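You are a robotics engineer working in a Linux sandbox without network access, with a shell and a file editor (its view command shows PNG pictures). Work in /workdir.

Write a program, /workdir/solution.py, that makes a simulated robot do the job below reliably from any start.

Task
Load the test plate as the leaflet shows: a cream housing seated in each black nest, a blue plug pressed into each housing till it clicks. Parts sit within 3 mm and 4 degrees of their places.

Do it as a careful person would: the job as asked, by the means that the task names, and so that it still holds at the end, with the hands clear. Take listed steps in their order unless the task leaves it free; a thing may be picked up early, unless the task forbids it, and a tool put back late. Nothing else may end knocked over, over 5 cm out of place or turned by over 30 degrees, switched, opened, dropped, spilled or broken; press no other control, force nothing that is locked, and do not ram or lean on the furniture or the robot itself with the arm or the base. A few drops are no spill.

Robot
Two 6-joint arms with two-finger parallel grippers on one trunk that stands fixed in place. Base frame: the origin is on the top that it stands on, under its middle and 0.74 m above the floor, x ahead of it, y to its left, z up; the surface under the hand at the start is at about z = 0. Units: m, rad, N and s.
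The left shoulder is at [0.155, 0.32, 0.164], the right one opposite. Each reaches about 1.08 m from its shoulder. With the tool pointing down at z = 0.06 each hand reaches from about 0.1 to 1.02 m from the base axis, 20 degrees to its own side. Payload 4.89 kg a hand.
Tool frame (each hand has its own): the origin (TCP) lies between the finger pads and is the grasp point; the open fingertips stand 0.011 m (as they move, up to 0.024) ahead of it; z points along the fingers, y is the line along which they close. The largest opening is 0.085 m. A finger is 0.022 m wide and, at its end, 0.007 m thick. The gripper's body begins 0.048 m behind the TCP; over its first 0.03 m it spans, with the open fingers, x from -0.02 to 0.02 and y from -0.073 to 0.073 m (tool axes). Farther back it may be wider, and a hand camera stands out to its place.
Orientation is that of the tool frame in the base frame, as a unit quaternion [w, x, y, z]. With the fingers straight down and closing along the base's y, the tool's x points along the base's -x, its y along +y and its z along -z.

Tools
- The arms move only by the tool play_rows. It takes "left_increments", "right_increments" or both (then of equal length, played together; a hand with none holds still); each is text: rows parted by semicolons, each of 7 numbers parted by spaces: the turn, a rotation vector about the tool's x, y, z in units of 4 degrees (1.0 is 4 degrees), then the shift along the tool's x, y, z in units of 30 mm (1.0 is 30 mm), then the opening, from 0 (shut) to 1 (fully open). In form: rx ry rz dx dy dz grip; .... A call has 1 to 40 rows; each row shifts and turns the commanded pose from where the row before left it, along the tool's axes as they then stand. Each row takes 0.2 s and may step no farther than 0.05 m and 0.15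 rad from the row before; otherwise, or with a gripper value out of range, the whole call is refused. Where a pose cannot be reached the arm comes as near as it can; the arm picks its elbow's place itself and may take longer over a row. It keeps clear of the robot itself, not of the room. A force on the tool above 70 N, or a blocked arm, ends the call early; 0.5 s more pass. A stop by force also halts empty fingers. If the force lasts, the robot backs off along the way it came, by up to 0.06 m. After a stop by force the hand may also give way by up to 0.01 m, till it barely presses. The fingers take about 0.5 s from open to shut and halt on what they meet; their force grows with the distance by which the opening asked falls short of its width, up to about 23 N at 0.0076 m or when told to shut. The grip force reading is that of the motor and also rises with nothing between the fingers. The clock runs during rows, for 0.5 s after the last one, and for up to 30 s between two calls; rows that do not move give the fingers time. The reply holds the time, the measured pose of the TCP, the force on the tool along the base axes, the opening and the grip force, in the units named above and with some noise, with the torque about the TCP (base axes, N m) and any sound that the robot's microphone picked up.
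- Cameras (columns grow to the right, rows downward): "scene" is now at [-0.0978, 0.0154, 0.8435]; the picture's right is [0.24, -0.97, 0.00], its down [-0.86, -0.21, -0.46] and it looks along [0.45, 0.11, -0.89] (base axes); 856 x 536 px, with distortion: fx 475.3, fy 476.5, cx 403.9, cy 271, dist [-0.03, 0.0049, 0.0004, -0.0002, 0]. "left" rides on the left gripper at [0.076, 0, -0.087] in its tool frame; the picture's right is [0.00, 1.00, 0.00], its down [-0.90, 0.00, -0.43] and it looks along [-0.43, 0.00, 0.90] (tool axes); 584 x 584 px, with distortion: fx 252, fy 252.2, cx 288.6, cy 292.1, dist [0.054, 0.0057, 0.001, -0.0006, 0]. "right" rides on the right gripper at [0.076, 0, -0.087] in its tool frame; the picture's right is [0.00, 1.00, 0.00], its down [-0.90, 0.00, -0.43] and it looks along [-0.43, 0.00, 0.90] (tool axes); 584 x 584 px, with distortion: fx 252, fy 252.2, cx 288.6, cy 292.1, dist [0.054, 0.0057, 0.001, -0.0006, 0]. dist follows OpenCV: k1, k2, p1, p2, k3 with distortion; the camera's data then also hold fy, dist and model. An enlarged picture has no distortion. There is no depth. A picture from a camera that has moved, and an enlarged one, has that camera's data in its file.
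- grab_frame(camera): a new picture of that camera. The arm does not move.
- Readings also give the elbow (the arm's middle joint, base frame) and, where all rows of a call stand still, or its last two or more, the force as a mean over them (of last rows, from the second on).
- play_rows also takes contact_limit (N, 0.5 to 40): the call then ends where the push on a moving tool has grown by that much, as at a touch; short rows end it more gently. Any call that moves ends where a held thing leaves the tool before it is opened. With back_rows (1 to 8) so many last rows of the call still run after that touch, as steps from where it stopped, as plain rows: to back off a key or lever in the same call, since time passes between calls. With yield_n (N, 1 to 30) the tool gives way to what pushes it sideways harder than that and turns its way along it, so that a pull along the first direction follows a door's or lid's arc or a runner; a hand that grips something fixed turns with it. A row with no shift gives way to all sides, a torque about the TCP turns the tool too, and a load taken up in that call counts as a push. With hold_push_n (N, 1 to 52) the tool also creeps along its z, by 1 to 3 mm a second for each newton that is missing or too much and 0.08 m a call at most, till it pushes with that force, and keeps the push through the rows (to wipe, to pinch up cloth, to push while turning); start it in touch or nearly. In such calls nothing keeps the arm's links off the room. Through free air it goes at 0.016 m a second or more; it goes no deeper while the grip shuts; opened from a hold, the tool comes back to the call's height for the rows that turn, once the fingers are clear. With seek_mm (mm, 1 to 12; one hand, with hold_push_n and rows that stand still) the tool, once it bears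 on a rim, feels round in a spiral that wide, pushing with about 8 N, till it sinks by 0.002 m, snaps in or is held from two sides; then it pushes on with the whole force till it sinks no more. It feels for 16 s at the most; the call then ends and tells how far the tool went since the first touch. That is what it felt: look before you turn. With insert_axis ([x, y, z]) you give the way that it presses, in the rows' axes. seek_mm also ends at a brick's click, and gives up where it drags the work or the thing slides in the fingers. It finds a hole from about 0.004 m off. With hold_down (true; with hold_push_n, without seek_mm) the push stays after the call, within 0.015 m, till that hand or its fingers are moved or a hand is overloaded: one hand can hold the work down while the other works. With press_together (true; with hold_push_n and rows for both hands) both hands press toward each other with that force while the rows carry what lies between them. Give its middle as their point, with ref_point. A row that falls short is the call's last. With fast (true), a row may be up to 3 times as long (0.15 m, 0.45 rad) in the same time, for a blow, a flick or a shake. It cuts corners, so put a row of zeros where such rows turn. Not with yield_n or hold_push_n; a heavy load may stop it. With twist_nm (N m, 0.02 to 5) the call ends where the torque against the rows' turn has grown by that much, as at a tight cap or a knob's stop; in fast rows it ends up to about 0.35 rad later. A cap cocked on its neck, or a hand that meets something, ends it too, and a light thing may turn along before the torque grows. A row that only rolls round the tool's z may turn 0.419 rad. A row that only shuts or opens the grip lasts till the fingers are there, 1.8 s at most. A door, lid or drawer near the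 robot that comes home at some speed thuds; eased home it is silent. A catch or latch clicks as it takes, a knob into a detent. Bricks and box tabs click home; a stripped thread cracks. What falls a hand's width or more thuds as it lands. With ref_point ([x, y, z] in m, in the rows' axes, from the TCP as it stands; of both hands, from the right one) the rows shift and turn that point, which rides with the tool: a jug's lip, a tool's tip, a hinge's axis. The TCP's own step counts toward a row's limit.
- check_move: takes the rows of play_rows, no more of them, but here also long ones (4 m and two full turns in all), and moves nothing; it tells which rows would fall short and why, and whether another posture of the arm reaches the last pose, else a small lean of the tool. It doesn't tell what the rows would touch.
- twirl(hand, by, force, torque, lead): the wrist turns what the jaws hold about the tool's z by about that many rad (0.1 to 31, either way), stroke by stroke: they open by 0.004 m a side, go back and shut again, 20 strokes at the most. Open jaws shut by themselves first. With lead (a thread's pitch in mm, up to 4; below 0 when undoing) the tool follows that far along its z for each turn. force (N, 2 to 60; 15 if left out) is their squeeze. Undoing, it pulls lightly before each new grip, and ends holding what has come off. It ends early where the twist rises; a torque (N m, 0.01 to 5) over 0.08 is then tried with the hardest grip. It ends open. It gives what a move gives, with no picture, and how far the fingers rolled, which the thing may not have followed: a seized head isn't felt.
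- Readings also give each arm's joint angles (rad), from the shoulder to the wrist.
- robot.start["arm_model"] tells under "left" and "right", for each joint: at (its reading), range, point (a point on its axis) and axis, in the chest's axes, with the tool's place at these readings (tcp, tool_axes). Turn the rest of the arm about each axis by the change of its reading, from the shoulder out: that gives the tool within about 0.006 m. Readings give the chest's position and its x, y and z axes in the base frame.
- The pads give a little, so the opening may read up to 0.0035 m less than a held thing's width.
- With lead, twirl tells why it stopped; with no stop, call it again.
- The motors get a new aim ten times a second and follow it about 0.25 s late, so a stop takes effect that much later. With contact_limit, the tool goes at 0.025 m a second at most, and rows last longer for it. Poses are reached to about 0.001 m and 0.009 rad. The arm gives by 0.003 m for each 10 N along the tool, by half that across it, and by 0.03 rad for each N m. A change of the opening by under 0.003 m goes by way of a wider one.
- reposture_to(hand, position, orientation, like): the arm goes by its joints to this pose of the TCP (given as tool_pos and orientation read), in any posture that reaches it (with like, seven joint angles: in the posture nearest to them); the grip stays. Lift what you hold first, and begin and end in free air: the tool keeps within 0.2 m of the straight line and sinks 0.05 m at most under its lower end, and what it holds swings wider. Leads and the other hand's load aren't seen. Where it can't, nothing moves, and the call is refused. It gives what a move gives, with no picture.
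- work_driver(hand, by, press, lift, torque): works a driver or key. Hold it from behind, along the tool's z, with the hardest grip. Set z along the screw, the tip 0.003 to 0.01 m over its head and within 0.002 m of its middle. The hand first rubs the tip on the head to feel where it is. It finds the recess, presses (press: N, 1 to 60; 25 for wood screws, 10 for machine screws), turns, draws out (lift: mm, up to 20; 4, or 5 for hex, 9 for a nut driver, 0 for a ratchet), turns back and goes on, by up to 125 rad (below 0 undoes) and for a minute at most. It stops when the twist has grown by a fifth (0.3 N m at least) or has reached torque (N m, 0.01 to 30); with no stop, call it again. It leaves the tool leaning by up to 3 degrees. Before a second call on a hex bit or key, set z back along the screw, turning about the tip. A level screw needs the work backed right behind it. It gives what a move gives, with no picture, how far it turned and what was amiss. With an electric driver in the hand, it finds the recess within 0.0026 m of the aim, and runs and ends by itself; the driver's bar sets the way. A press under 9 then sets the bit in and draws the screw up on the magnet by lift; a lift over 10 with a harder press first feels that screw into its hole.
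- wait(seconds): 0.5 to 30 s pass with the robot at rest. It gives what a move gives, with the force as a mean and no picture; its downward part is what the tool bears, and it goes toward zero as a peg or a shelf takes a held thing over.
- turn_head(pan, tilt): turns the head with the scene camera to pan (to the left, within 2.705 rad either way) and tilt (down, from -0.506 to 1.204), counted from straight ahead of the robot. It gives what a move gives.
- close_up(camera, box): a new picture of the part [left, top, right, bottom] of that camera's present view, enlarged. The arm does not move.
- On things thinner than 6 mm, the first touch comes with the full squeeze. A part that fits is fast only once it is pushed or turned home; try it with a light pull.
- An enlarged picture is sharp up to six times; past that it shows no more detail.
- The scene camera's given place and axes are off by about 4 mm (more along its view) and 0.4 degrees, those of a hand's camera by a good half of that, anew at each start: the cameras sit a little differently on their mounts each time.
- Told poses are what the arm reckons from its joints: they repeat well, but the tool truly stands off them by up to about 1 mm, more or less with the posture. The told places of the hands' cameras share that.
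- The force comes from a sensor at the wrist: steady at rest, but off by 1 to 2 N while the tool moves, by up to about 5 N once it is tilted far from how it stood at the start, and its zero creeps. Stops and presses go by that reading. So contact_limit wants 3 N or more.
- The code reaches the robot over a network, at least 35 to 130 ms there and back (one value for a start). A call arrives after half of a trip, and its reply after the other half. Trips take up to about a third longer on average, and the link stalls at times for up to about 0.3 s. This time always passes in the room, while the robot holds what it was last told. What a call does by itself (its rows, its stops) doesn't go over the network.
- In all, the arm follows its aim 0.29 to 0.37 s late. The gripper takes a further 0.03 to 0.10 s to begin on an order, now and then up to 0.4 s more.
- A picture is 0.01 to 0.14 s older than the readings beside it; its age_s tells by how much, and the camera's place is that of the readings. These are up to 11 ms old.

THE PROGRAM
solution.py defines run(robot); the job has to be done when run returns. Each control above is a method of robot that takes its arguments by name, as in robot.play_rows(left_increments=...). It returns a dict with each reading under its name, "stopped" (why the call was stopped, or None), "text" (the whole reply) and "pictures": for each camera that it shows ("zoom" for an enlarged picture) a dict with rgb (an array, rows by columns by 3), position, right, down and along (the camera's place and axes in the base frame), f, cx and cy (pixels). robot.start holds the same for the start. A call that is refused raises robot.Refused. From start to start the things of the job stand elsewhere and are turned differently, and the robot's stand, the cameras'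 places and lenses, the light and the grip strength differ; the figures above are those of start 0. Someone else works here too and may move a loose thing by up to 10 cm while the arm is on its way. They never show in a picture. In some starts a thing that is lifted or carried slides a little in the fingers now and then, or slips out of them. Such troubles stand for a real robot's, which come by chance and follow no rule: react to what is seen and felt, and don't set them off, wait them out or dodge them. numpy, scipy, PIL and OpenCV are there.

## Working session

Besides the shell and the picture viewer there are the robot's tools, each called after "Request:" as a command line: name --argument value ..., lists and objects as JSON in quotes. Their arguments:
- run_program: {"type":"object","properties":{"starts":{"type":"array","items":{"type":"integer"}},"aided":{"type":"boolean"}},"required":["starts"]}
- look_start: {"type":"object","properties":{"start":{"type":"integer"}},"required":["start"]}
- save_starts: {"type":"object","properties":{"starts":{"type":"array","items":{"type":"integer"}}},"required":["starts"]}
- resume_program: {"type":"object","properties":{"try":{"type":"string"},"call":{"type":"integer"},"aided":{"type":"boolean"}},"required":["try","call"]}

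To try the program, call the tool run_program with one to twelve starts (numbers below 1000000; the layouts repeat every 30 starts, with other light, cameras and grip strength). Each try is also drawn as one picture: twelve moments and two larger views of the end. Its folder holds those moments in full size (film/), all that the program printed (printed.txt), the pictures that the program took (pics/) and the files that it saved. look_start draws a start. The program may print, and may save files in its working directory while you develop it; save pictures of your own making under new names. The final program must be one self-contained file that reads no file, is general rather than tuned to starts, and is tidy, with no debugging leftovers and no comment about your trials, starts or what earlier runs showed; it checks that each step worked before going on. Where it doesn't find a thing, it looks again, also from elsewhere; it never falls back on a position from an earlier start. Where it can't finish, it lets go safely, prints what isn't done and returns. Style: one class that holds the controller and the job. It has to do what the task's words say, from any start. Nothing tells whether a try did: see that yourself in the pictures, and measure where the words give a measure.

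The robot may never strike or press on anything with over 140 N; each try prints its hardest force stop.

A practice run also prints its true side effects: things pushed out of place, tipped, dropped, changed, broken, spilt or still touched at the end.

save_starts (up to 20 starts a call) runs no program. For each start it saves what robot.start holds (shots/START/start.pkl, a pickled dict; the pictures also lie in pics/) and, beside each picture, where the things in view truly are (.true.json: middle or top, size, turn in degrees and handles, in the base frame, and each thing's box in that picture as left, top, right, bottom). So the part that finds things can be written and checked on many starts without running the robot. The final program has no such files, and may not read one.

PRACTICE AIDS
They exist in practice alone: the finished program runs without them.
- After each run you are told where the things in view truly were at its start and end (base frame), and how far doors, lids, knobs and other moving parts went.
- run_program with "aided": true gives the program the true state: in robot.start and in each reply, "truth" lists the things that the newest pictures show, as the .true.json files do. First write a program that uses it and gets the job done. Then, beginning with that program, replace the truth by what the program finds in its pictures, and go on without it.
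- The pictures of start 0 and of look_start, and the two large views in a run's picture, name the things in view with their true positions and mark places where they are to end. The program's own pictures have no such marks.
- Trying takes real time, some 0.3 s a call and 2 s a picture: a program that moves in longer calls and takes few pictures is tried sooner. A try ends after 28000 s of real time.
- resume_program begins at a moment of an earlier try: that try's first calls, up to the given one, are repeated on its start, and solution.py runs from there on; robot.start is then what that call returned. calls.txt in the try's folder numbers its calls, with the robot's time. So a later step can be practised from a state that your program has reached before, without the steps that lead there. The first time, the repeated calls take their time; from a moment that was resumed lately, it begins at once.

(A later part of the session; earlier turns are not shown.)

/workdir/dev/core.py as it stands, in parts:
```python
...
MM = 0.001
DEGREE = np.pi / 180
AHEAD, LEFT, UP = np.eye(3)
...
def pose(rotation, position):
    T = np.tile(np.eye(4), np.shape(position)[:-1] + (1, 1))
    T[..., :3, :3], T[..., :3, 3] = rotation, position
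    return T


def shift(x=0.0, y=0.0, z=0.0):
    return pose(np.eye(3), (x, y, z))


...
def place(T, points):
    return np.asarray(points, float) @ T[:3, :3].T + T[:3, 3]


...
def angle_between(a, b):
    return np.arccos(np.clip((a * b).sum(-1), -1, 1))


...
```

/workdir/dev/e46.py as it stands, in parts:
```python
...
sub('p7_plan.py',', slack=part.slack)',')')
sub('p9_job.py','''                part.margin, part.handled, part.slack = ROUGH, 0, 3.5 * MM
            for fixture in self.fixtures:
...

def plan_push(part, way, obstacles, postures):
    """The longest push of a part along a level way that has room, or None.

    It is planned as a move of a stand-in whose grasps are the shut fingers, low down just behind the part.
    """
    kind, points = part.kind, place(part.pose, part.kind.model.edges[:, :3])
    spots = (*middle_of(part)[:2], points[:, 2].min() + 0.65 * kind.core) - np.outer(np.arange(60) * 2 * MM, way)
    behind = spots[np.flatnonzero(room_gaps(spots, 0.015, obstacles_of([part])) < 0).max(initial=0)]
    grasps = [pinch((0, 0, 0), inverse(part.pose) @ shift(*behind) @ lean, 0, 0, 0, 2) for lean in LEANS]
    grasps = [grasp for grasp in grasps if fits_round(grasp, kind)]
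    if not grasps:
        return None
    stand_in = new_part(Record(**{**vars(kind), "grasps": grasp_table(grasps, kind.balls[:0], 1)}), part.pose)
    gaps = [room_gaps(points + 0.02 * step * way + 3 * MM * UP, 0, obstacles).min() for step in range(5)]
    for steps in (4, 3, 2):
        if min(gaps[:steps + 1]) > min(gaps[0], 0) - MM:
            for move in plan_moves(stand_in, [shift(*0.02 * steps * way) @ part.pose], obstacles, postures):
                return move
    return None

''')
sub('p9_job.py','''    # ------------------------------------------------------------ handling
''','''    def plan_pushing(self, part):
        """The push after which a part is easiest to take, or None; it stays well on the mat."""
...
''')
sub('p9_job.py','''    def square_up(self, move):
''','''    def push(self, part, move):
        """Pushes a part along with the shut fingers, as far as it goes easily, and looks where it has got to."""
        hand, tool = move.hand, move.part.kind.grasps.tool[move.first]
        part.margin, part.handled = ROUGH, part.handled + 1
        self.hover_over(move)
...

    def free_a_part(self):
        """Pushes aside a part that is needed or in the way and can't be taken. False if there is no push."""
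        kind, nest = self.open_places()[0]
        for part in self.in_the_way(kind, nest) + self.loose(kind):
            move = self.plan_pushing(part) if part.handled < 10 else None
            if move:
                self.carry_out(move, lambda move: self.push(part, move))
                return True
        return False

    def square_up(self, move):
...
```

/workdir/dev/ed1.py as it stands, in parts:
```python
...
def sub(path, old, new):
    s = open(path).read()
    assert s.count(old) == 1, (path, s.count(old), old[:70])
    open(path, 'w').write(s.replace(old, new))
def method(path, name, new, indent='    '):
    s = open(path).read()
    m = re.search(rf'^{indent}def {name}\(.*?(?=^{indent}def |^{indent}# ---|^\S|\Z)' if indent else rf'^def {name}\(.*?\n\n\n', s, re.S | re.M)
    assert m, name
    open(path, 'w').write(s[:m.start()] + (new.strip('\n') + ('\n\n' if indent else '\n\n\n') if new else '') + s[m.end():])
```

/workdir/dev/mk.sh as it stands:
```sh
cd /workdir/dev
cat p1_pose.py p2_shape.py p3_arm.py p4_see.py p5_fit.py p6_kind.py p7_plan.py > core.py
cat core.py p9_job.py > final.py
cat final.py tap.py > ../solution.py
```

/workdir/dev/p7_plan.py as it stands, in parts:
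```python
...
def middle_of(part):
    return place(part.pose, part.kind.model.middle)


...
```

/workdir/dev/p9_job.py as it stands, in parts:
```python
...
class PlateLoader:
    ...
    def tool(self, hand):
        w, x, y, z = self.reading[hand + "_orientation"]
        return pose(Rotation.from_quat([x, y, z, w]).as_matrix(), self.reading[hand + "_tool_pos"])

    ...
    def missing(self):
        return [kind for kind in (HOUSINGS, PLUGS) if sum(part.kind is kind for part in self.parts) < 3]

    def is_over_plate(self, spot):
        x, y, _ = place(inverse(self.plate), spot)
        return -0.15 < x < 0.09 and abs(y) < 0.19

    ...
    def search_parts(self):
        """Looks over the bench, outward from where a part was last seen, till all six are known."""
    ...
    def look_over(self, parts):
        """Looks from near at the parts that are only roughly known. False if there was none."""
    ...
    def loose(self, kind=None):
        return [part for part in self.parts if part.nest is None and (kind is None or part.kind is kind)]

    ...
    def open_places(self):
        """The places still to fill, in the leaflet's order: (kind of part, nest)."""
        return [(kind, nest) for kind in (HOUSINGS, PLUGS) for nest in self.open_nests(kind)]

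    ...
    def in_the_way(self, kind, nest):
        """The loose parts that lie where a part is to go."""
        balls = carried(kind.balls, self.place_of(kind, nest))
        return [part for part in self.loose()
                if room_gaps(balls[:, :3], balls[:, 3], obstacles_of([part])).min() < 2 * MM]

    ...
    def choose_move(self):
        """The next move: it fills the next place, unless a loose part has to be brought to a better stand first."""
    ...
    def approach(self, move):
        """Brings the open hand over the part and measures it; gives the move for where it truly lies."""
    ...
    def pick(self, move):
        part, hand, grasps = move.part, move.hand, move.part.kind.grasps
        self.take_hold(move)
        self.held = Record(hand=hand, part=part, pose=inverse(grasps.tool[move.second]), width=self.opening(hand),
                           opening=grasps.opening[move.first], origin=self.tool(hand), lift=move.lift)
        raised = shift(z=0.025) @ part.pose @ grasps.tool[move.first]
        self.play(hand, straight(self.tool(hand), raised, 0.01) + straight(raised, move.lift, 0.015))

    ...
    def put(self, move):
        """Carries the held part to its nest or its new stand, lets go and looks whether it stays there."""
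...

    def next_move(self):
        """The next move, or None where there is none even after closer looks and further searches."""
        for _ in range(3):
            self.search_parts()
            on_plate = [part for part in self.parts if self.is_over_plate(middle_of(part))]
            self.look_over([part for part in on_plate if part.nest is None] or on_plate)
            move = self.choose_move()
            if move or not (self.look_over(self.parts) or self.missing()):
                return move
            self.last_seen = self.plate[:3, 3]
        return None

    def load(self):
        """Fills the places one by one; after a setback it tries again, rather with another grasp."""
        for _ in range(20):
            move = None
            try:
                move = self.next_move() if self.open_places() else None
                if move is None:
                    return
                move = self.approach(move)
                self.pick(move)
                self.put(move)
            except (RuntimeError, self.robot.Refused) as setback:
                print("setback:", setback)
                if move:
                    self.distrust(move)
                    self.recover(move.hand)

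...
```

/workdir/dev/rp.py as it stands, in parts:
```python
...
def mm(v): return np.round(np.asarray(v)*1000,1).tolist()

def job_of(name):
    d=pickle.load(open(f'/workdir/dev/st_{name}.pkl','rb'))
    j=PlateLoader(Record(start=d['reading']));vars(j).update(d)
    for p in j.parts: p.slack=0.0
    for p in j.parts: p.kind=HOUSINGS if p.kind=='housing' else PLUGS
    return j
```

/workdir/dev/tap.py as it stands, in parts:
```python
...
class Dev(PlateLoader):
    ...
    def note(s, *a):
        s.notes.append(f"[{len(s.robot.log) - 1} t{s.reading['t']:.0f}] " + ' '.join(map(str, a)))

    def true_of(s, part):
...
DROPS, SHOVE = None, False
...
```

```bash
cd /workdir/dev && cat p6_kind.py p7_plan.py tap.py rp.py
```

```text
# ---------------------------------------------------------------- the two kinds of part

QUARTER = np.pi / 2
ON_SIDE = [turn(x=QUARTER), turn(x=-QUARTER)]


def pinch(point, frame, width, cost, spare=27.0, inset=8.0, aside=0.0):
    """A grasp along the frame's -z, closing along its y, on a point inset from the fingertips (mm)."""
    tool = shift(*np.multiply(point, MM)) @ frame @ DOWN @ shift(aside * MM, 0, inset * MM - fingertip(width * MM))
    return Record(tool=tool, width=width * MM, opening=min((width + spare) * MM, WIDEST), cost=cost)


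def fits_round(grasp, model):
    """Whether the gripper has room round the part, both open and shut."""
    def gap(opening):
        balls = gripper_balls(opening)
        return room_gaps(place(grasp.tool, balls[:, :3]), balls[:, 3], [solid(model.boxes)]).min()
    return gap(grasp.opening) > 2 * MM and gap(grasp.width) > -2.5 * MM


def housing_grasps():
    """Across the flat sides from any way round, and on the slab under the tube for one on its side.

    For narrow places there are grasps from above all along the housing, with the hand only just open.
    """
    sides = [(6, 42), (-8, 42), (20, 42), (6, 52), (-12, 54), (30, 52), (36, 40), (10, 26), (-35, 26), (-50, 26)]
    for pitch, flip in itertools.product(np.arange(24) * 15 * DEGREE, (0, np.pi)):
        frame = turn(y=pitch) @ turn(z=flip)
        across = [pinch((x, 0, z), frame, 51, np.hypot(x - 6, z - 42) / 60) for x, z in sides]
        along = [pinch((x, 0, 23.5), turn(x=QUARTER) @ frame, 18.5, 0.5, 9, 2) for x in range(-36, -61, -4)]
        yield from [grasp for grasp in across if fits_round(grasp, HOUSING)][:3]
        yield from [grasp for grasp in along if fits_round(grasp, HOUSING)][:1]
    for x, flip in itertools.product(np.arange(-58, 67, 4), (0, np.pi)):
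        z, width = (33, 51) if x < -20 else (48, 51) if x < 48 else (80, 30 if x < 56 else 26)
        grasp = pinch((x, 0, z), turn(z=flip), width, 0.6 + abs(x - 6) / 60, 12)
        if fits_round(grasp, HOUSING):
            yield grasp


def plug_grasps():
    """On the knob with the pads above the flange; for one that has toppled on the rim, end to end or aslant."""
    for pitch in np.arange(-5, 6) * 11 * DEGREE:
        aside = 8 * np.sin(pitch)
        inset = (7.5 - (11 - abs(aside)) * abs(np.sin(pitch))) / np.cos(pitch)
        yield pinch((0, 0, 20.5), turn(y=pitch), 18, 0, 27, inset, aside)
    for pitch in np.arange(4, 21) * 15 * DEGREE:
        yield pinch((0, 0, 8.75), turn(y=pitch), 29, 0.5, 20, 4)
    for side in ON_SIDE:
        yield pinch((0, 0, 13), side, 26, 0.6, 20, 5)
    for side, pitch in itertools.product((1, -1), np.arange(12) * 30 * DEGREE):
        yield pinch((0, 0, 12.2), turn(x=side * QUARTER / 2) @ turn(y=pitch), 30, 1.2, 16, 6)


def carried(balls, T):
    return np.c_[place(T, balls[:, :3]), balls[:, 3]]


def grasp_table(grasps, balls, spins):
    """The grasps as tables, repeated for each spin about z that leaves the part the same."""
    grasps = [Record(**{**vars(grasp), "tool": turn(z=spin * 2 * np.pi / spins) @ grasp.tool})
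              for spin, grasp in itertools.product(range(spins), grasps)]
    return Record(
        spins=spins, **{name: np.array([vars(grasp)[name] for grasp in grasps]) for name in vars(grasps[0])},
        open=np.array([gripper_balls(grasp.opening) for grasp in grasps]),
        shut=np.array([gripper_balls(grasp.width) for grasp in grasps]),
        loaded=np.array([np.vstack([gripper_balls(grasp.width), carried(balls, inverse(grasp.tool))])
                         for grasp in grasps]))


def tipped(*degrees):
    return [turn(y=angle * DEGREE) for angle in degrees]


def every_way_up(count):
    """Turns that bring evenly spread sides of a thing to the top."""
    return [turn(y=np.arccos(1 - (2 * k + 1) / count)) @ turn(z=2.4 * k) for k in range(count)]


HOUSING_BALLS = np.array(block((-50, -17, 17, 50), (0,), (25, 52, 80))) @ np.eye(3, 4) * MM + (0, 0, 0, 0.026)
PLUG_BALLS = np.array([(0, 0, 13, 15)]) * MM

# rests: how a part may lie on level ground; tumbles: how else it may lie, leaning on something.
# stands: how it may be put down on the bench, the most useful first.
HOUSINGS = Record(
    name="housing", model=HOUSING, colour="cream", core=0.035, reach=0.047, hover=0.1, backing=0.015, leeway=4.5 * MM,
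    cover=0.65, balls=HOUSING_BALLS,
    boxes=np.array([[(-70.5, -26, 0), (46, 26, 67)], [(-73.5, -19, 51), (-27, 19, 89.5)],
                    [(-27, -14.5, 66), (10, 14.5, 80.6)], [(11.3, -15, 66), (47, 15, 86)],
                    [(46, -18, 11), (73.5, 18, 67)], [(46, -13, 66), (73.5, 13, 93)],
                    [(38, 6, 85), (53, 12, 104.5)]]) * MM,
    grasps=grasp_table(housing_grasps(), HOUSING_BALLS, 1),
    rests=lying(HOUSING, 24, *tipped(0, 90, -90, 180), *ON_SIDE), tumbles=lying(HOUSING, 18, *every_way_up(100)),
    stands=[lying(HOUSING, 8, *turns) for turns in (tipped(0, -10.5), tipped(90), ON_SIDE)])
PLUGS = Record(
    name="plug", model=PLUG, colour="blue", core=0.012, reach=0.02, hover=0.08, backing=0.0, leeway=6 * MM,
    cover=0.35, balls=PLUG_BALLS, boxes=PLUG.boxes, grasps=grasp_table(plug_grasps(), PLUG_BALLS, 16),
    rests=lying(PLUG, 1, *tipped(0, 180)) + lying(PLUG, 16, *tipped(57, 110)),
    tumbles=lying(PLUG, 16, *tipped(25, 45, 70, 90, 125, 150)),
    stands=[lying(PLUG, 8 if tilt else 1, *tipped(tilt)) for tilt in (0, 57, 110, 135)])

# Where a housing sits on the plate, and a plug in its housing.
SEATS = [shift(-21.8 * MM, y * MM, 31 * MM) @ turn(z=np.pi) for y in NEST_Y]
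PORT = shift(-4.9 * MM, 0, 72.5 * MM)


# ---------------------------------------------------------------- planning

def floor(height):
    return solid([[(-2, -2, -1), (2, 2, height)]])


def obstacles_of(parts):
    return [solid(part.kind.boxes, part.pose, part.margin) for part in parts]


def new_part(kind, T, margin=0.0):
    """A housing or plug at a pose that may be off by the margin.

    slack: how much closer than usual the hand may pass to things to take it.
    doubts: added to the cost of grasps that have failed.
    """
    return Record(kind=kind, pose=T, margin=margin, nest=None, clicked=False, handled=0, slack=0.0,
                  doubts=dict.fromkeys(SIDE, 0.0))


def middle_of(part):
    return place(part.pose, part.kind.model.middle)


def fixtures_of(plate, leaflet, wall):
    """The plate, the leaflet, the walls ahead and to the right, and the next work place with its own leaflet."""
    border = plate[1, 3] - 0.38
    return [solid(PLATE.boxes, plate),
            solid([[(-0.004, -0.22, 0), (0.01, 0.22, 0.308)]], leaflet @ turn(y=np.arctan2(150, 264)), 0.004),
            solid([[(wall, -2, 0), (2, 2, 2)], [(-2, -2, 0), (2, border - 0.73, 2)],
                   [(plate[0, 3] - 0.14, -2, 0), (2, border, 0.14)], [(wall - 0.25, -2, 0), (2, border, 0.28)]])]


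def parkings(hand, swing, obstacles):
    """Upright postures out of the other arm's way: as the arm stands, then swung to either side."""
    low, high = free_swings(hand, swing, obstacles)
    others = np.clip([-0.8, -1.6, 0.6, 2.4], min(low + 0.04, swing), max(high - 0.04, swing))
    return [hanging(hand, s, 0.27, 0.62) for s in [swing, *(s for s in dict.fromkeys(others) if abs(s - swing) > 0.1)]]


def access(hand, kind, T, obstacles, swings, wanted=True, slack=0.0):
    """What each wanted grasp costs this arm on a part at T (infinite where it fails), with its postures.

    The open hand has to get in and out along its own axis, and the part has to come up, either
    straight or back along the hand.
    """
    grasps = kind.grasps
    tools = T @ grasps.tool
    lean = angle_between(tools[:, :3, 2], -UP)

    def tested(cost, poses, balls, room):
        alive = np.flatnonzero(np.isfinite(cost))
        joints, cost = solve(hand, poses[alive]), cost.copy()
        joints[(joints[:, 0] < swings[0]) | (joints[:, 0] > swings[1])] = np.nan
        gaps = clearance(hand, joints, balls[alive] - (0, 0, 0, slack), room)
        cost[alive] += np.where(gaps > 2 * MM, 0.1 * ramp(gaps, 0.025, 0) ** 2, np.inf)
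        return cost

    joints = np.nan_to_num(solve(hand, tools))
    strain = np.maximum(0.25 - np.minimum(joints - JOINT_LOW, JOINT_HIGH - joints), 0).sum(1)
    cost = np.where(wanted & (lean < 63 * DEGREE), 1.2 * lean ** 2 + 0.4 * lean + 2 * strain, np.inf)
    cost = tested(cost, tools, grasps.shut, obstacles + [floor(0)])
    cost = tested(cost, tools, grasps.shut[:, -1:], [solid(kind.boxes, T)])
    for back in np.linspace(0, kind.hover, 4):
        cost = tested(cost, tools @ shift(z=-back), grasps.open, obstacles + [floor(0)])
    cost = tested(cost, shift(z=0.025) @ tools, grasps.shut, obstacles)
    raised = shift(z=0.025) @ T @ shift(x=kind.backing) @ grasps.tool
    lifts = np.array([shift(z=0.03) @ raised, raised @ shift(z=-0.04), shift(z=0.11) @ tools])
    costs = np.array([tested(cost + 0.1 * number, lift, grasps.loaded, obstacles + [floor(0.02)])
                      for number, lift in enumerate(lifts)])
    return Record(cost=costs.min(0), joints=joints, lifts=lifts[costs.argmin(0), np.arange(len(tools))])


def plan_looks(point, eyes, obstacles, postures, random):
    """For each hand a posture from which its camera sees a point from near, and a parking for the other arm.

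    It keeps away from the eyes: the places from which the point has been seen before.
    """
    target = np.array([0.04, 0, 0.22])
    sight = np.linspace(CAMERA[:3, 3], target, 12)[4:8]
    balls = np.vstack([gripper_balls(WIDEST), np.c_[sight, [0.01] * len(sight)]])
    eighths = np.arange(8) * np.pi / 4
    tools = np.array([shift(*point) @ turn(z=way) @ turn(y=lean) @ turn(z=roll) @ DOWN @ shift(*-target)
                      for lean in (0.1, 0.35, 0.65) for way in eighths for roll in eighths])
    looks = []
    for hand, other in OTHER.items():
        joints = solve(hand, tools)
        low, high = free_swings(hand, postures[hand][0], obstacles)
        joints[(joints[:, 0] < low) | (joints[:, 0] > high)] = np.nan
        costs = angle_between(tools[:, :3, 2], -UP) + 0.15 * length(joints - postures[hand])
        costs += 0.3 * random.random(len(costs))
        for eye in eyes:
            costs += ramp(length((tools @ CAMERA)[:, :3, 3] - eye), 0.15, 0)
        for parking in parkings(other, postures[other][0], obstacles):
            free = np.flatnonzero(clearance(hand, joints, balls, obstacles + arm_rods(other, parking)) > 0.015)
            if len(free):
                best = free[costs[free].argmin()]
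                looks.append(Record(hand=hand, cost=costs[best], postures={hand: joints[best], other: parking}))
                break
    return looks


def plan_moves(part, goals, obstacles, postures, hands=SIDE, favoured=-1):
    """Ways to bring a part to one of the goal poses, the cheapest first.

    The obstacles leave the part out; postures tells how both arms stand. A plug may be taken at
    one spin and left at another. The favoured grasp is kept unless another is much better.
    """
    kind, moves = part.kind, []
    own = obstacles_of([part])
    eyes = (part.pose @ kind.grasps.tool @ shift(z=-kind.hover) @ CAMERA)[:, :3, 3]
    hidden_there = room_gaps(np.linspace(eyes, middle_of(part), 14)[:-1], 6 * MM, obstacles).min(0) < 0
    liking = kind.grasps.cost + 0.4 * hidden_there - 0.25 * (np.arange(len(eyes)) == favoured)

    def by_spin(table):
        return table.reshape(kind.grasps.spins, -1, *table.shape[1:])

    for hand in hands:
        other, present = OTHER[hand], postures[hand]
        before, after = (free_swings(hand, present[0], room) for room in (obstacles + own, obstacles))
        for number, parking in enumerate(parkings(other, postures[other][0], obstacles + own)):
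            room = obstacles + arm_rods(other, parking)
            take = access(hand, kind, part.pose, room, before, slack=part.slack)
            outset = by_spin(take.cost + liking + part.doubts[hand] + 0.05 * length(take.joints - present))
            wanted = np.tile(np.isfinite(outset).any(0), kind.grasps.spins)
            for goal in goals if wanted.any() else []:
                leave = access(hand, kind, goal, room, after, wanted)
                costs = outset[:, None] + by_spin(leave.cost) + 0.15 * (number > 0)
                costs += 0.08 * length(by_spin(take.joints)[:, None] - by_spin(leave.joints))
                *spins, grasp = np.unravel_index(costs.argmin(), costs.shape)
                first, second = np.multiply(spins, costs.shape[2]) + grasp
                if np.isfinite(costs.min()):
                    moves.append(Record(
                        part=part, goal=goal, nest=None, hand=hand, cost=costs.min(), first=first, second=second,
                        lift=take.lifts[first], hover=leave.lifts[second],
                        postures={hand: leave.joints[second], other: parking}))
            if any(move.hand == hand and move.cost < 0.9 for move in moves):
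                break
    return sorted(moves, key=lambda move: move.cost)




# ---- development tap (not part of the final program)
import pickle, time, traceback


class Tap:
    def __init__(s, robot):
        s.r, s.start, s.Refused, s.log, s.truth = robot, robot.start, robot.Refused, [], {}
        s.keep('start', {}, robot.start)

    def keep(s, name, args, reply):
        r = dict(reply)
        if r.get('pictures'):
            r['pictures'] = {c: {**p, 'rgb': cv2.imencode('.png', p['rgb'], [cv2.IMWRITE_PNG_COMPRESSION, 1])[1]} for c, p in r['pictures'].items()}
        s.log.append((name, args, r))
        if reply.get('truth'): s.truth = reply['truth']

    def __getattr__(s, name):
        def call(**args):
            if time.process_time() > 1500: raise TimeoutError('dev cap')
            reply = getattr(s.r, name)(**args)
            s.keep(name, args, reply)
            return reply
        return call


def heading(T): return np.arctan2(T[1, 0], T[0, 0])


def mm(v): return np.round(np.asarray(v) * 1000, 1).tolist()


class Dev(PlateLoader):
    notes = []

    def note(s, *a):
        s.notes.append(f"[{len(s.robot.log) - 1} t{s.reading['t']:.0f}] " + ' '.join(map(str, a)))

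    def true_of(s, part):
        tr = s.robot.truth
        tr = tr.get('things', []) if isinstance(tr, dict) else tr
        c = place(part.pose, part.kind.model.middle)
        t = [t for t in tr if part.kind.name in t['name']]
        est = f"{part.kind.name}{mm(c)} y{heading(part.pose) / DEGREE:.1f} t{angle_between(part.pose[:3, 2], UP) / DEGREE:.1f}"
        if not t: return est
        t = min(t, key=lambda t: length(c - t['centre']))
        return est + f" | err{mm(c - t['centre'])} y{t['yaw']} t{t['tilt']}"

    def map_bench(s, views):
        ok = super().map_bench(views)
        s.note('plate', mm(s.plate[:3, 3]), round(heading(s.plate) / DEGREE, 1), ok, 'leaflet', mm(s.fixtures[1].pose[:3, 3]) if len(s.fixtures) > 1 else None)
        s.note('mounts', {h: (mm(CAMERA[:3, 3] - m.eye), float(round(m.agreement, 2))) for h, m in s.mounts.items()})
        return ok

    def find_parts(s, views, *k):
        n = list(s.parts); IDENT.clear()
        super().find_parts(views, *k)
        s.note('identify', IDENT)
        for p in s.parts:
            if not any(p is q for q in n): s.note('found', s.true_of(p))

    def locate(s, *a):
        WORTHS.clear()
        try: return super().locate(*a)
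        finally: s.worths.append((WORTHS[:1], sorted(WORTHS[1:])[::-1][:3]))

    def find_again(s, part, view):
        s.worths = []
        try: super().find_again(part, view)
        finally: s.note('again', s.true_of(part), *s.worths)

    def measure_held(s, view, **k):
        AGREE.clear(); before = s.held.pose
        try: super().measure_held(view, **k)
        finally: s.note('held', s.true_of(s.held.part), max(AGREE), 'moved', mm((s.held.pose - before)[:3, 3]), np.round(rotation_of(s.held.pose @ inverse(before)) / DEGREE, 1))

    def measure_plate(s, view):
        AGREE.clear()
        try: super().measure_plate(view)
        finally: s.note('plate', mm(s.plate[:2, 3]), round(heading(s.plate) / DEGREE, 2), AGREE)

    def is_in_place(s, h, view):
        try: return super().is_in_place(h, view)
        finally: s.note('place', s.true_of(h), max(AGREE[-11:]), round(float(colour_shares(h.kind, h.pose, s.clear_for(view, h))[0]), 2))

    def measure_placed(s, p, view):
        aim, a = super().measure_placed(p, view)
        if s.inspecting:
            d = inverse(aim) @ p.pose
            s.note('INSPECT', s.true_of(p), 'off', mm(d[:2, 3]), round(heading(d) / DEGREE, 1), round(a, 2))
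        return aim, a

    inspecting = False

    def inspect(s):
        s.inspecting = True
        try: super().inspect()
        finally: s.inspecting = False

    def let_go(s):
        if SHOVE and s.held.part.clicked:
            h, r = s.held.hand, s.random.uniform(-1, 1, 3)
            c = (s.tool(h) @ s.held.pose)[:3, 3]
            s.line(h, shift(r[0] * 3 * MM, r[1] * 3 * MM) @ turn_about(c, UP * r[2] * 6 * DEGREE) @ s.tool(h), 0.002, contact_limit=5)
            s.note('SHOVE', np.round(r * (3, 3, 6), 1))
        super().let_go()

    def choose_move(s):
        t = time.process_time(); m = super().choose_move()
        if m is None: s.note('NO MOVE')
        else:
            G = m.part.pose @ m.part.kind.grasps.tool[m.first]
            s.note('MOVE', m.hand, m.part.kind.name, mm(m.part.pose[:2, 3]), '>', m.nest, mm(m.goal[:2, 3]), f"cost {m.cost:.2f} lean {angle_between(G[:3, 2], -UP) / DEGREE:.0f} g{m.first} {time.process_time() - t:.1f}s")
        return m

    drop = None

    def travel(s, hand, goal):
        if s.held and DROPS:
            if s.drop is None:
                s.rng = np.random.default_rng(int(1e4 * abs(sum(s.robot.start['right_tool_pos']))) + DROPS[0])
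                s.drop = {k: 0 for k in DROPS[1]}; s.carries = {'housing': 0, 'plug': 0}
                s.plan = [(k, s.rng.integers(1, 4)) for k in DROPS[1]]
            k = s.held.part.kind.name; s.carries[k] += 1
            if (k, s.carries[k]) in s.plan: s.dropping = True
        return super().travel(hand, goal)

    dropping = False

    def play(s, hand, poses, **g):
        if s.dropping:
            s.dropping = False
            k = max(1, int(s.rng.uniform(0.1, 0.97) * len(poses)))
            P = np.array([s.tool(hand), *poses[:k + 2], *[poses[:k + 2][-1]] * 5])[:41]
            st = inverse(P[:-1]) @ P[1:]
            grip = [0] * min(k, 33) + [min(1, s.opening(hand) / WIDEST + 0.3)] * 4 + [0] * 40
            rows = np.c_[rotation_of(st) / (4 * DEGREE), st[:, :3, 3] / 0.03, grip[:len(st)]]
            s.reading = s.robot.play_rows(**{hand + '_increments': '; '.join(' '.join(f'{v:.5f}' for v in r) for r in rows)})
            s.note('INJECTED DROP', mm(poses[k - 1][:3, 3]))
            poses = [s.tool(hand)] * 3
        try:
            return super().play(hand, poses, **g)
        except RuntimeError as e:
            s.note('PLAY', e, mm(s.tool(hand)[:3, 3]), s.reading[hand + '_ft_force']); raise
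        finally:
            heard = [l for l in s.reading['text'].split('\n') if 'heard' in l or 'leant' in l]
            if len(poses) and (heard or (g and s.reading['stopped'])):
                s.note('  stop' if s.reading['stopped'] else '  ran', 'left', mm((s.tool(hand) - poses[-1])[:3, 3]), s.reading[hand + '_ft_force'], heard, list(g))

    def set_grip(s, hand, opening):
        super().set_grip(hand, opening)
        if opening == 0: s.note('  grip', s.opening(hand))

    def recover(s, *a):
        s.note('RECOVER', traceback.format_exc().strip().split('\n')[-1])
        return super().recover(*a)


DROPS, SHOVE = None, False
WORTHS, AGREE, IDENT = [], [], []
_refit, _fit, _identify = refit, fit, identify


def refit(*a):
    r = _refit(*a); WORTHS.append(round(float(r[1]), 2)); return r


def identify(*a):
    r = _identify(*a); IDENT.append(round(float(r[1]), 2)); return r


def fit(*a, **k):
    r = _fit(*a, **k); AGREE.append(round(float(r[1]), 2)); return r


PLATE_AT = (0.355, 0.064)


def run(robot):
    if robot.start['t'] > 1:
        globals()['find_plate'] = lambda views: (shift(*PLATE_AT), 0.9)
    tap = Tap(robot)
    job = Dev(tap)
    try:
        job.work()
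    except Exception:
        job.note(traceback.format_exc()); print(traceback.format_exc()[-300:])
    finally:
        open('notes.txt', 'w').write('\n'.join(job.notes) + '\n')
        pickle.dump(tap.log, open('tap.pkl', 'wb'))
# offline helpers: load a tap, rebuild views, draw overlays
import sys,pickle,glob
sys.path.insert(0,'/workdir/dev')
exec(open('/workdir/dev/final.py').read())
from sheet import sheet
def heading(T): return np.arctan2(T[1, 0], T[0, 0])
def load(run):
    d=glob.glob(f'/workdir/runs/{run}*')[0];return pickle.load(open(d+'/tap.pkl','rb'))
def decode(r):
    r=dict(r)
    if r.get('pictures'): r['pictures']={c:{**p,'rgb':cv2.imdecode(p['rgb'],1)} for c,p in r['pictures'].items()}
    return r
def tool_of(r,h):
    w,x,y,z=r[h+'_orientation'];return pose(Rotation.from_quat([x,y,z,w]).as_matrix(),r[h+'_tool_pos'])
def state(L,i):
    while 'left_tool_pos' not in L[i][2]: i-=1
    return L[i][2]
def campose(p): return pose(Rotation.from_matrix(np.c_[p['right'],p['down'],p['along']]).as_matrix(),p['position'])
_M={}
def mount(L,h):
    if (id(L),h) not in _M:
        I=[i for i,(n,a,r) in enumerate(L[:24]) if n=='start' or (n=='grab_frame' and a['camera']==h)][:3]
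        m=max((find_mount(make_view(decode(L[i][2])['pictures'][h],MAT),tool_of(state(L,i),h)) for i in I),key=lambda m:m.agreement);m.L=L;_M[id(L),h]=m
    return _M[id(L),h]
def view_at(L,i):
    name,args,r=L[i];r=decode(r);cam=args['camera'];pic=r['pictures']['zoom' if name=='close_up' else cam]
    j=i
    while L[j][0]!='grab_frame': j-=1
    mat=mat_colour(decode(L[j][2])['pictures'][cam]['rgb']);st=state(L,i)
    v=make_view(pic,MAT if mat is None else mat)
    st=dict(st)
    if cam in SIDE:
        v.eye=place(tool_of(st,cam),mount(L,cam).eye)
    v=masked(v,[p for h in SIDE for p in robot_solids(h,tool_of(st,h),st[h+'_opening'])]);v.rgb=pic['rgb'];v.cam=cam
    v.tool=tool_of(st,cam) if cam in SIDE else None
    tr=r.get('truth') or [];v.truth=tr.get('things',[]) if isinstance(tr,dict) else tr
    return v
def hpose(t): return shift(*t['centre'])@turn(z=t['yaw']*DEGREE)@turn(y=-t['tilt']*DEGREE)@shift(*-HOUSING.middle)
def overlay(v,items,scale=2,crop=None,dim=True):
    im=cv2.resize(v.rgb,None,fx=scale,fy=scale,interpolation=cv2.INTER_CUBIC)
    if dim: im=(im*(0.6+0.4*cv2.resize(v.clear,None,fx=scale,fy=scale))[...,None]).astype(np.uint8)
    for model,T,col in items:
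        p,_=visible_edges(model,T,v,False)
        for q in project(v,p)[0]: cv2.circle(im,tuple(np.int32((q+.5)*scale*8-4)),8,col,-1,cv2.LINE_AA,3)
    if crop is not None:
        px=project(v,crop)[0];a=np.maximum(px.min(0)-25,0)*scale;b=(px.max(0)+25)*scale;im=im[int(a[1]):int(b[1]),int(a[0]):int(b[0])]
    return im
def mm(v): return np.round(np.asarray(v)*1000,1).tolist()

def job_of(name):
    d=pickle.load(open(f'/workdir/dev/st_{name}.pkl','rb'))
    j=PlateLoader(Record(start=d['reading']));vars(j).update(d)
    for p in j.parts: p.slack=0.0
    for p in j.parts: p.kind=HOUSINGS if p.kind=='housing' else PLUGS
    return j
```

```bash
cd /workdir/dev && mkdir -p old/v45 && cp p*.py rp.py old/v45/ && python e46.py && cat > e47.py <<'EOF'
exec(open('ed1.py').read())
sub('p7_plan.py','part=part, goal=goal, nest=None, hand=hand, cost=costs.min(), first=first, second=second,\n                        lift=take.lifts[first], hover=leave.lifts[second],',
 'part=part, goal=goal, nest=None, hand=hand, cost=costs.min(), first=first, second=second,\n                        lift=take.lifts[first], hover=leave.lifts[second], pushed=None,')
sub('p7_plan.py','''obstacles, postures):
                return move
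    return None
''','''obstacles, postures):
                move.pushed = part
                return move
    return None
''')
s=open('p9_job.py').read()
a=s.index('    def free_a_part(self):'); b=s.index('    def square_up(self, move):')
s=s[:a]+s[b:]
open('p9_job.py','w').write(s)
sub('p9_job.py','''    # ------------------------------------------------------------ handling
''','''    def choose_push(self):
        """A push that frees a part which is in the way, or needed and can't be taken where it lies; else None."""
        kind, nest = self.open_places()[0]
        parts = sorted(self.in_the_way(kind, nest) or self.loose(kind), key=lambda part: part.handled)
        return next(filter(None, (self.plan_pushing(part) for part in parts if part.handled < 10)), None)

    # ------------------------------------------------------------ handling
''')
sub('p9_job.py','''    def push(self, part, move):''','''    def push(self, move):''')
sub('p9_job.py','''        hand, tool = move.hand, move.part.kind.grasps.tool[move.first]
''','''        part, hand, tool = move.pushed, move.hand, move.part.kind.grasps.tool[move.first]
''')
method('p9_job.py','next_move','''    def next_move(self):
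        """The next move; a push where there is none even after closer looks and further searches."""
        for _ in range(3):
            self.search_parts()
            on_plate = [part for part in self.parts if self.is_over_plate(middle_of(part))]
            self.look_over([part for part in on_plate if part.nest is None] or on_plate)
            move = self.choose_move()
            if move or not (self.look_over(self.parts) or self.missing()):
                break
            self.last_seen = self.plate[:3, 3]
        return move or self.choose_push()
''')
sub('p9_job.py','''                move = self.approach(move)
                self.pick(move)
                self.put(move)
''','''                if move.pushed:
                    self.push(move)
                else:
                    move = self.approach(move)
                    self.pick(move)
                    self.put(move)
''')
sub('p9_job.py','for _ in range(20):','for _ in range(24):')
EOF
python e47.py && sh mk.sh && python lint.py; cat ed1.py; cat w16.py; cat dry.py
```

```text
unused def __init__
kw once reverse
kw once endpoint
kw once directed
kw once indices
kw once return_predecessors
kw once seconds
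kw once keepdims
kw once hold_push_n
kw once seek_mm
kw once insert_axis
no doc: ['__init__']
0 long 0
import re
def sub(path, old, new):
    s = open(path).read()
    assert s.count(old) == 1, (path, s.count(old), old[:70])
    open(path, 'w').write(s.replace(old, new))
def method(path, name, new, indent='    '):
    s = open(path).read()
    m = re.search(rf'^{indent}def {name}\(.*?(?=^{indent}def |^{indent}# ---|^\S|\Z)' if indent else rf'^def {name}\(.*?\n\n\n', s, re.S | re.M)
    assert m, name
    open(path, 'w').write(s[:m.start()] + (new.strip('\n') + ('\n\n' if indent else '\n\n\n') if new else '') + s[m.end():])
exec(open('rp.py').read());exec(open('push.py').read())
import time
for name in sys.argv[1:]:
    j=job_of(name)
    for p in j.parts: p.margin=MM;p.handled=0
    for p in j.loose():
        if p.kind is PLUGS and j.open_nests(HOUSINGS): continue
        goals=j.free_stands(p, np.vstack(p.kind.stands))[::5]
        if j.moves_now(p,goals) and angle_between(p.pose[:3,2],UP)<.3: continue
        t=time.time();print(name,p.kind.name,mm(middle_of(p)),np.round(p.pose[2,:3],1),len(goals),plan_push(j,p),f'{time.time()-t:.0f}s',flush=True)
# dry.py SRC OUT SEEDS(a:b) DROP(0/1) [layouts]: planner-only simulation with noisy poses
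import sys,pickle,time,io,contextlib
exec(open(sys.argv[1]).read())
def mm(v): return np.round(np.asarray(v)*1000).astype(int).tolist()
class Kin:
    class Refused(Exception): pass
    def __init__(s,r): s.start=s.r=dict(r);s.n=0
    def play_rows(s,**a):
        s.n+=1
        h='left' if 'left_increments' in a else 'right';w,x,y,z=s.r[h+'_orientation'];T=pose(Rotation.from_quat([x,y,z,w]).as_matrix(),s.r[h+'_tool_pos'])
        for row in a[h+'_increments'].split(';'):
            v=np.array(row.split(),float);T=T@pose(turn(*v[:3]*4*DEGREE)[:3,:3],v[3:6]*.03)
        x,y,z,w=Rotation.from_matrix(T[:3,:3]).as_quat()
        s.r={**s.r,h+'_orientation':[w,x,y,z],h+'_tool_pos':T[:3,3],h+'_opening':max(v[6]*WIDEST,s.width),'stopped':None,'text':''};return s.r
    width=0
class Dry(PlateLoader):
    def noisy(s,T,kind,xy,z,deg,dz=0):
        c=place(T,kind.model.middle);n=s.rng.normal
        return shift(n()*xy*MM,n()*xy*MM,(n()*z+dz)*MM)@turn_about(c,n(size=3)*deg*DEGREE)@T
    def look(s,camera): return Record(eye=(s.tool(camera)@CAMERA)[:3,3])
    def search_parts(s):
        for p in s.lost: p.pose,p.margin,p.nest=s.noisy(p.true,p.kind,1.5,2,2),ROUGH,None;s.parts.append(p)
        s.lost=[]
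    def find_again(s,p,c):
        p.pose,p.margin=s.noisy(p.true,p.kind,.6,.6,.5),MM
    def measure_placed(s,p,v): p.pose=p.true;return p.pose,1
    def is_in_place(s,p,v): return True
    def measure_held(s,v,needed=True): s.held.part.pose=s.tool(s.held.hand)@s.held.pose
    def take_hold(s,m):
        s.robot.width=m.part.kind.grasps.width[m.first]-MM;s.true_gap(m);super().take_hold(m)
    def true_gap(s,m):
        G=m.part.kind.grasps;b=carried(G.open[m.first],m.part.pose@G.tool[m.first])
        g=room_gaps(b[:,:3],b[:,3],s.fixtures+[solid(p.kind.boxes,p.true) for p in s.parts if p is not m.part]).min()
        if g<0: s.log.append(f'gap{g*1000:.0f}')
    def let_go(s):
        s.robot.width=0;p=s.held.part;super().let_go();p.true=p.pose
        if s.seating is not None:
            n=s.rng.normal;p.true=s.plate@SEATS[s.seating]@shift(n()*.7*MM-.3*MM,n()*.8*MM)@turn(z=n()*.4*DEGREE);p.pose=shift(n()*.5*MM-.9*MM,n()*.4*MM)@p.true
        s.seating=None
    seating=None
    def seat_housing(s,nest,v): s.seating=nest;s.bring(s.place_of(HOUSINGS,nest),.02)
    def press_plug(s,nest,v): s.bring(spun_like(s.place_of(PLUGS,nest),s.tool(s.held.hand)@s.held.pose),.02);s.held.part.clicked=True
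    def choose_move(s):
        s.depth+=1
        try: m=super().choose_move()
        finally: s.depth-=1
        if not s.depth: s.log.append('-' if m is None else f"{m.hand[0]}{m.part.kind.name[0].upper()}{'*' if m.nest is None else m.nest}:{m.cost:.1f}")
        return m
    depth=0
    def play(s,hand,poses,**g):
        if s.falling:
            s.falling=False;k=max(1,int(s.rng.uniform(0,1)*len(poses)));super().play(hand,poses[:k])
            p=s.held.part;p.true=s.landing(p,place(s.tool(hand)@s.held.pose,p.kind.model.middle));s.lost.append(p)
            s.log.append(f'DROP{p.kind.name[0]}{mm(place(p.true,p.kind.model.middle))}up{np.round(p.true[2,:3],1).tolist()}'.replace(' ',''))
            s.robot.width=0;return super().play(hand,[s.tool(hand)])
        return super().play(hand,poses,**g)
    falling=False
    def travel(s,hand,goal):
        if s.held:
            s.carries+=1;s.falling=s.carries==s.dropat
        try: super().travel(hand,goal)
        finally: s.falling=False
    def landing(s,p,c):
        kind,rng=p.kind,s.rng;room=TRUNK+s.fixtures+[solid(o.kind.boxes,o.true) for o in s.parts if o is not p]+[rod(shoulder_of(h)*(1,1,0),shoulder_of(h),.075) for h in SIDE]
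        pts=kind.model.edges[::3,:3]
        for k in range(5000):
            if kind is HOUSINGS: R=[turn(),turn(y=-10.5*DEGREE),*ON_SIDE,turn(y=QUARTER)][rng.choice(5,p=[.15,.15,.32,.32,.06])]
            else: R=turn(y=rng.choice([0,57,110,180],p=[.15,.45,.35,.05])*DEGREE)
            spot=c[:2]+rng.normal(size=2)*((.03 if kind is HOUSINGS else .05)+k*1e-4)
            T=shift(*spot)@turn(z=rng.uniform(0,6.3))@lying(kind.model,1,R)[0];top=plate_top(place(inverse(s.plate),(*spot,0)));T=shift(z=top)@T
            cell=np.int32((spot[::-1]-BENCH[0,0,1::-1])/CELL)
            if top<.035 and s.allowed[tuple(cell)] and room_gaps(place(T,pts),0,room).min()>-.5*MM: return T
def one(k,seed,drop):
    d=pickle.load(open(f'/workdir/dev/lay/{k}.pkl','rb'));true=d.pop('true');j=Dry(Kin(d['reading']));vars(j).update(d)
    j.rng=np.random.default_rng([k,seed]);j.log=[];j.lost=[];j.carries=0;j.dropat=j.rng.integers(1,7) if drop else -1;j.parts=[];j.mats={}
    for n,T in true:
        kind=HOUSINGS if n=='housing' else PLUGS;p=new_part(kind,j.noisy(T,kind,1.6,3,1.5 if kind is HOUSINGS else 3,-3),ROUGH);p.true=T;j.parts.append(p)
    j.parts=[j.parts[i] for i in j.rng.permutation(6)]
    t=time.process_time();o=io.StringIO()
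    with contextlib.redirect_stdout(o): j.work()
    if j.open_places():
        d={a:v for a,v in vars(j).items() if a in vars(PlateLoader(j.robot)) and a!='robot'};d['parts']=[Record(**{**vars(p),'kind':p.kind.name}) for p in j.parts]
        pickle.dump(d,open(f'/workdir/dev/st_dry_{k}_{seed}.pkl','wb'))
    return f"{'FAIL' if j.open_places() else 'ok'} {k} {seed} {time.process_time()-t:.0f}s {' '.join(j.log)} | {o.getvalue().strip().replace(chr(10),'; ').replace('setback: ','')[:200]}"
if __name__=='__main__':
    a,b=map(int,sys.argv[3].split(':'))
    for seed in range(a,b):
        for k in map(int,sys.argv[5].split(',')) if len(sys.argv)>5 else range(30):
            print(one(k,seed,int(sys.argv[4])),file=open(sys.argv[2],'a'),flush=True)
```

```bash
cd /workdir/dev && cat > e48.py <<'EOF'
exec(open('ed1.py').read())
method('p9_job.py','choose_push','''    def choose_push(self):
        """A push that frees a part which is in the way, or is needed and can't be taken where it lies; else None."""
        for kind, nest in self.open_places()[:1]:
            for part in sorted(self.in_the_way(kind, nest) or self.loose(kind), key=lambda part: part.handled):
                move = self.plan_pushing(part) if part.handled < 10 else None
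                if move:
                    return move
        return None
''')
sub('dry.py','''    depth=0
''','''    depth=0
    def push(s,m):
        p=m.pushed;s.log.append(f'PUSH{m.hand[0]}{mm(middle_of(p)[:2])}>{mm(place(m.goal,p.kind.model.middle)[:2])}'.replace(' ',''))
        p.true=shift(*(m.goal-p.pose)[:3,3])@p.true;super().push(m)
''')
EOF
python e48.py && sh mk.sh && cat > w18.py <<'EOF'
exec(open('rp.py').read())
import time
for name in sys.argv[1:]:
    j=job_of(name)
    for p in j.parts: p.margin=MM;p.handled=0
    for k in range(4):
        t=time.time();m=j.choose_move();t1=time.time()-t
        if m: print(name,'move',m.hand,m.part.kind.name,mm(middle_of(m.part)),m.nest,round(m.cost,2),f'{t1:.0f}s',flush=True);break
        t=time.time();m=j.choose_push()
        if not m: print(name,'NO PUSH',[(p.kind.name,mm(middle_of(p))) for p in j.loose()],flush=True);break
        p=m.pushed;G=p.pose@m.part.kind.grasps.tool[m.first]
        print(name,'push',m.hand,p.kind.name,mm(middle_of(p)),'by',mm((m.goal-p.pose)[:3,3]),'lean',round(angle_between(G[:3,2],-UP)/DEGREE),f'{t1:.0f}+{time.time()-t:.0f}s',flush=True)
        p.pose=m.goal;p.handled+=1
EOF
sed -i 's/^        for p in j.parts: p.slack=0.0$//' rp.py
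(python w18.py 034_start105_99 034_start108_95 034_start108_112 034_start109_277 037_start119_22 > a.log 2>&1 &) ; timeout 560 python w18.py 034_start112_76 dry_2_3 dry_8_3 dry_19_3 dry_29_1 > b.log 2>&1; cat a.log b.log
```

```text
034_start105_99 push left housing [420.4, 181.0, 27.1] by [0.0, -80.0, 0.0] lean 6 3+7s
034_start105_99 push left housing [420.4, 101.0, 27.1] by [-52.0, 30.0, 0.0] lean 20 5+4s
034_start105_99 push left housing [368.5, 131.0, 27.1] by [-30.0, -52.0, 0.0] lean 20 5+6s
034_start105_99 move left housing [338.5, 79.0, 27.1] None 3.96 9s
034_start108_95 move left housing [334.9, 226.1, 83.2] None 0.27 14s
034_start108_112 move left housing [580.0, 439.7, 51.8] 0 0.19 9s
034_start109_277 push left plug [475.1, 521.8, 13.9] by [0.0, 80.0, 0.0] lean 20 8+10s
034_start109_277 move left plug [475.1, 601.8, 13.9] None 2.21 7s
037_start119_22 move left plug [146.7, 516.0, 10.7] None 1.9 14s
034_start112_76 push right housing [200.1, 546.0, 64.6] by [0.0, 80.0, 0.0] lean 37 6+10s
034_start112_76 move left housing [200.1, 626.0, 64.6] 0 0.82 3s
dry_2_3 NO PUSH [('plug', [471.1, 508.0, 12.7])]
dry_8_3 NO PUSH [('plug', [396.4, 168.8, 24.5])]
dry_19_3 push left plug [396.2, 253.2, 26.7] by [-80.0, 0.0, 0.0] lean 20 11+9s
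dry_19_3 push left plug [316.2, 253.2, 26.7] by [-80.0, 0.0, 0.0] lean 20 10+12s
dry_19_3 move left plug [236.2, 253.2, 26.7] 1 2.74 1s
dry_29_1 NO PUSH [('plug', [480.5, 679.6, 4.9])]
```

```bash
cd /workdir/dev && cat > e49.py <<'EOF'
exec(open('ed1.py').read())
sub('tap.py','''    drop = None

''','''    drop = None
    forced = 0

    def next_move(s):
        lost = s.last_seen is not None and s.drop is not None and s.missing()
        if PUSH and lost:
            s.search_parts(); p = s.parts[-1]; s.look_over([p])
            m = s.plan_pushing(p) if p.nest is None else None
            if m: return m
        return super().next_move()

    def push(s, m):
        p = m.pushed; G = p.pose @ m.part.kind.grasps.tool[m.first]
        s.note('PUSH', m.hand, s.true_of(p), 'by', mm((m.goal - p.pose)[:3, 3]), f"lean {angle_between(G[:3, 2], -UP) / DEGREE:.0f}")
        super().push(m)

''')
sub('tap.py','DROPS, SHOVE = None, False','DROPS, SHOVE, PUSH = (2, ["housing", "plug"]), False, True')
EOF
python e49.py && sh mk.sh && cat n.sh
```

```text
# n.sh run from to : notes between call numbers
awk -v a=${2:-0} -v b=${3:-9999} '{n=substr($1,2)+0; if(n>=a&&n<=b) print}' /workdir/runs/$1/notes.txt | sed 's/the commanded pose is now the measured one//; s/np.float64//g; s/, /,/g; s/\[.contact_limit.\]//' | cut -c1-${4:-190}
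```

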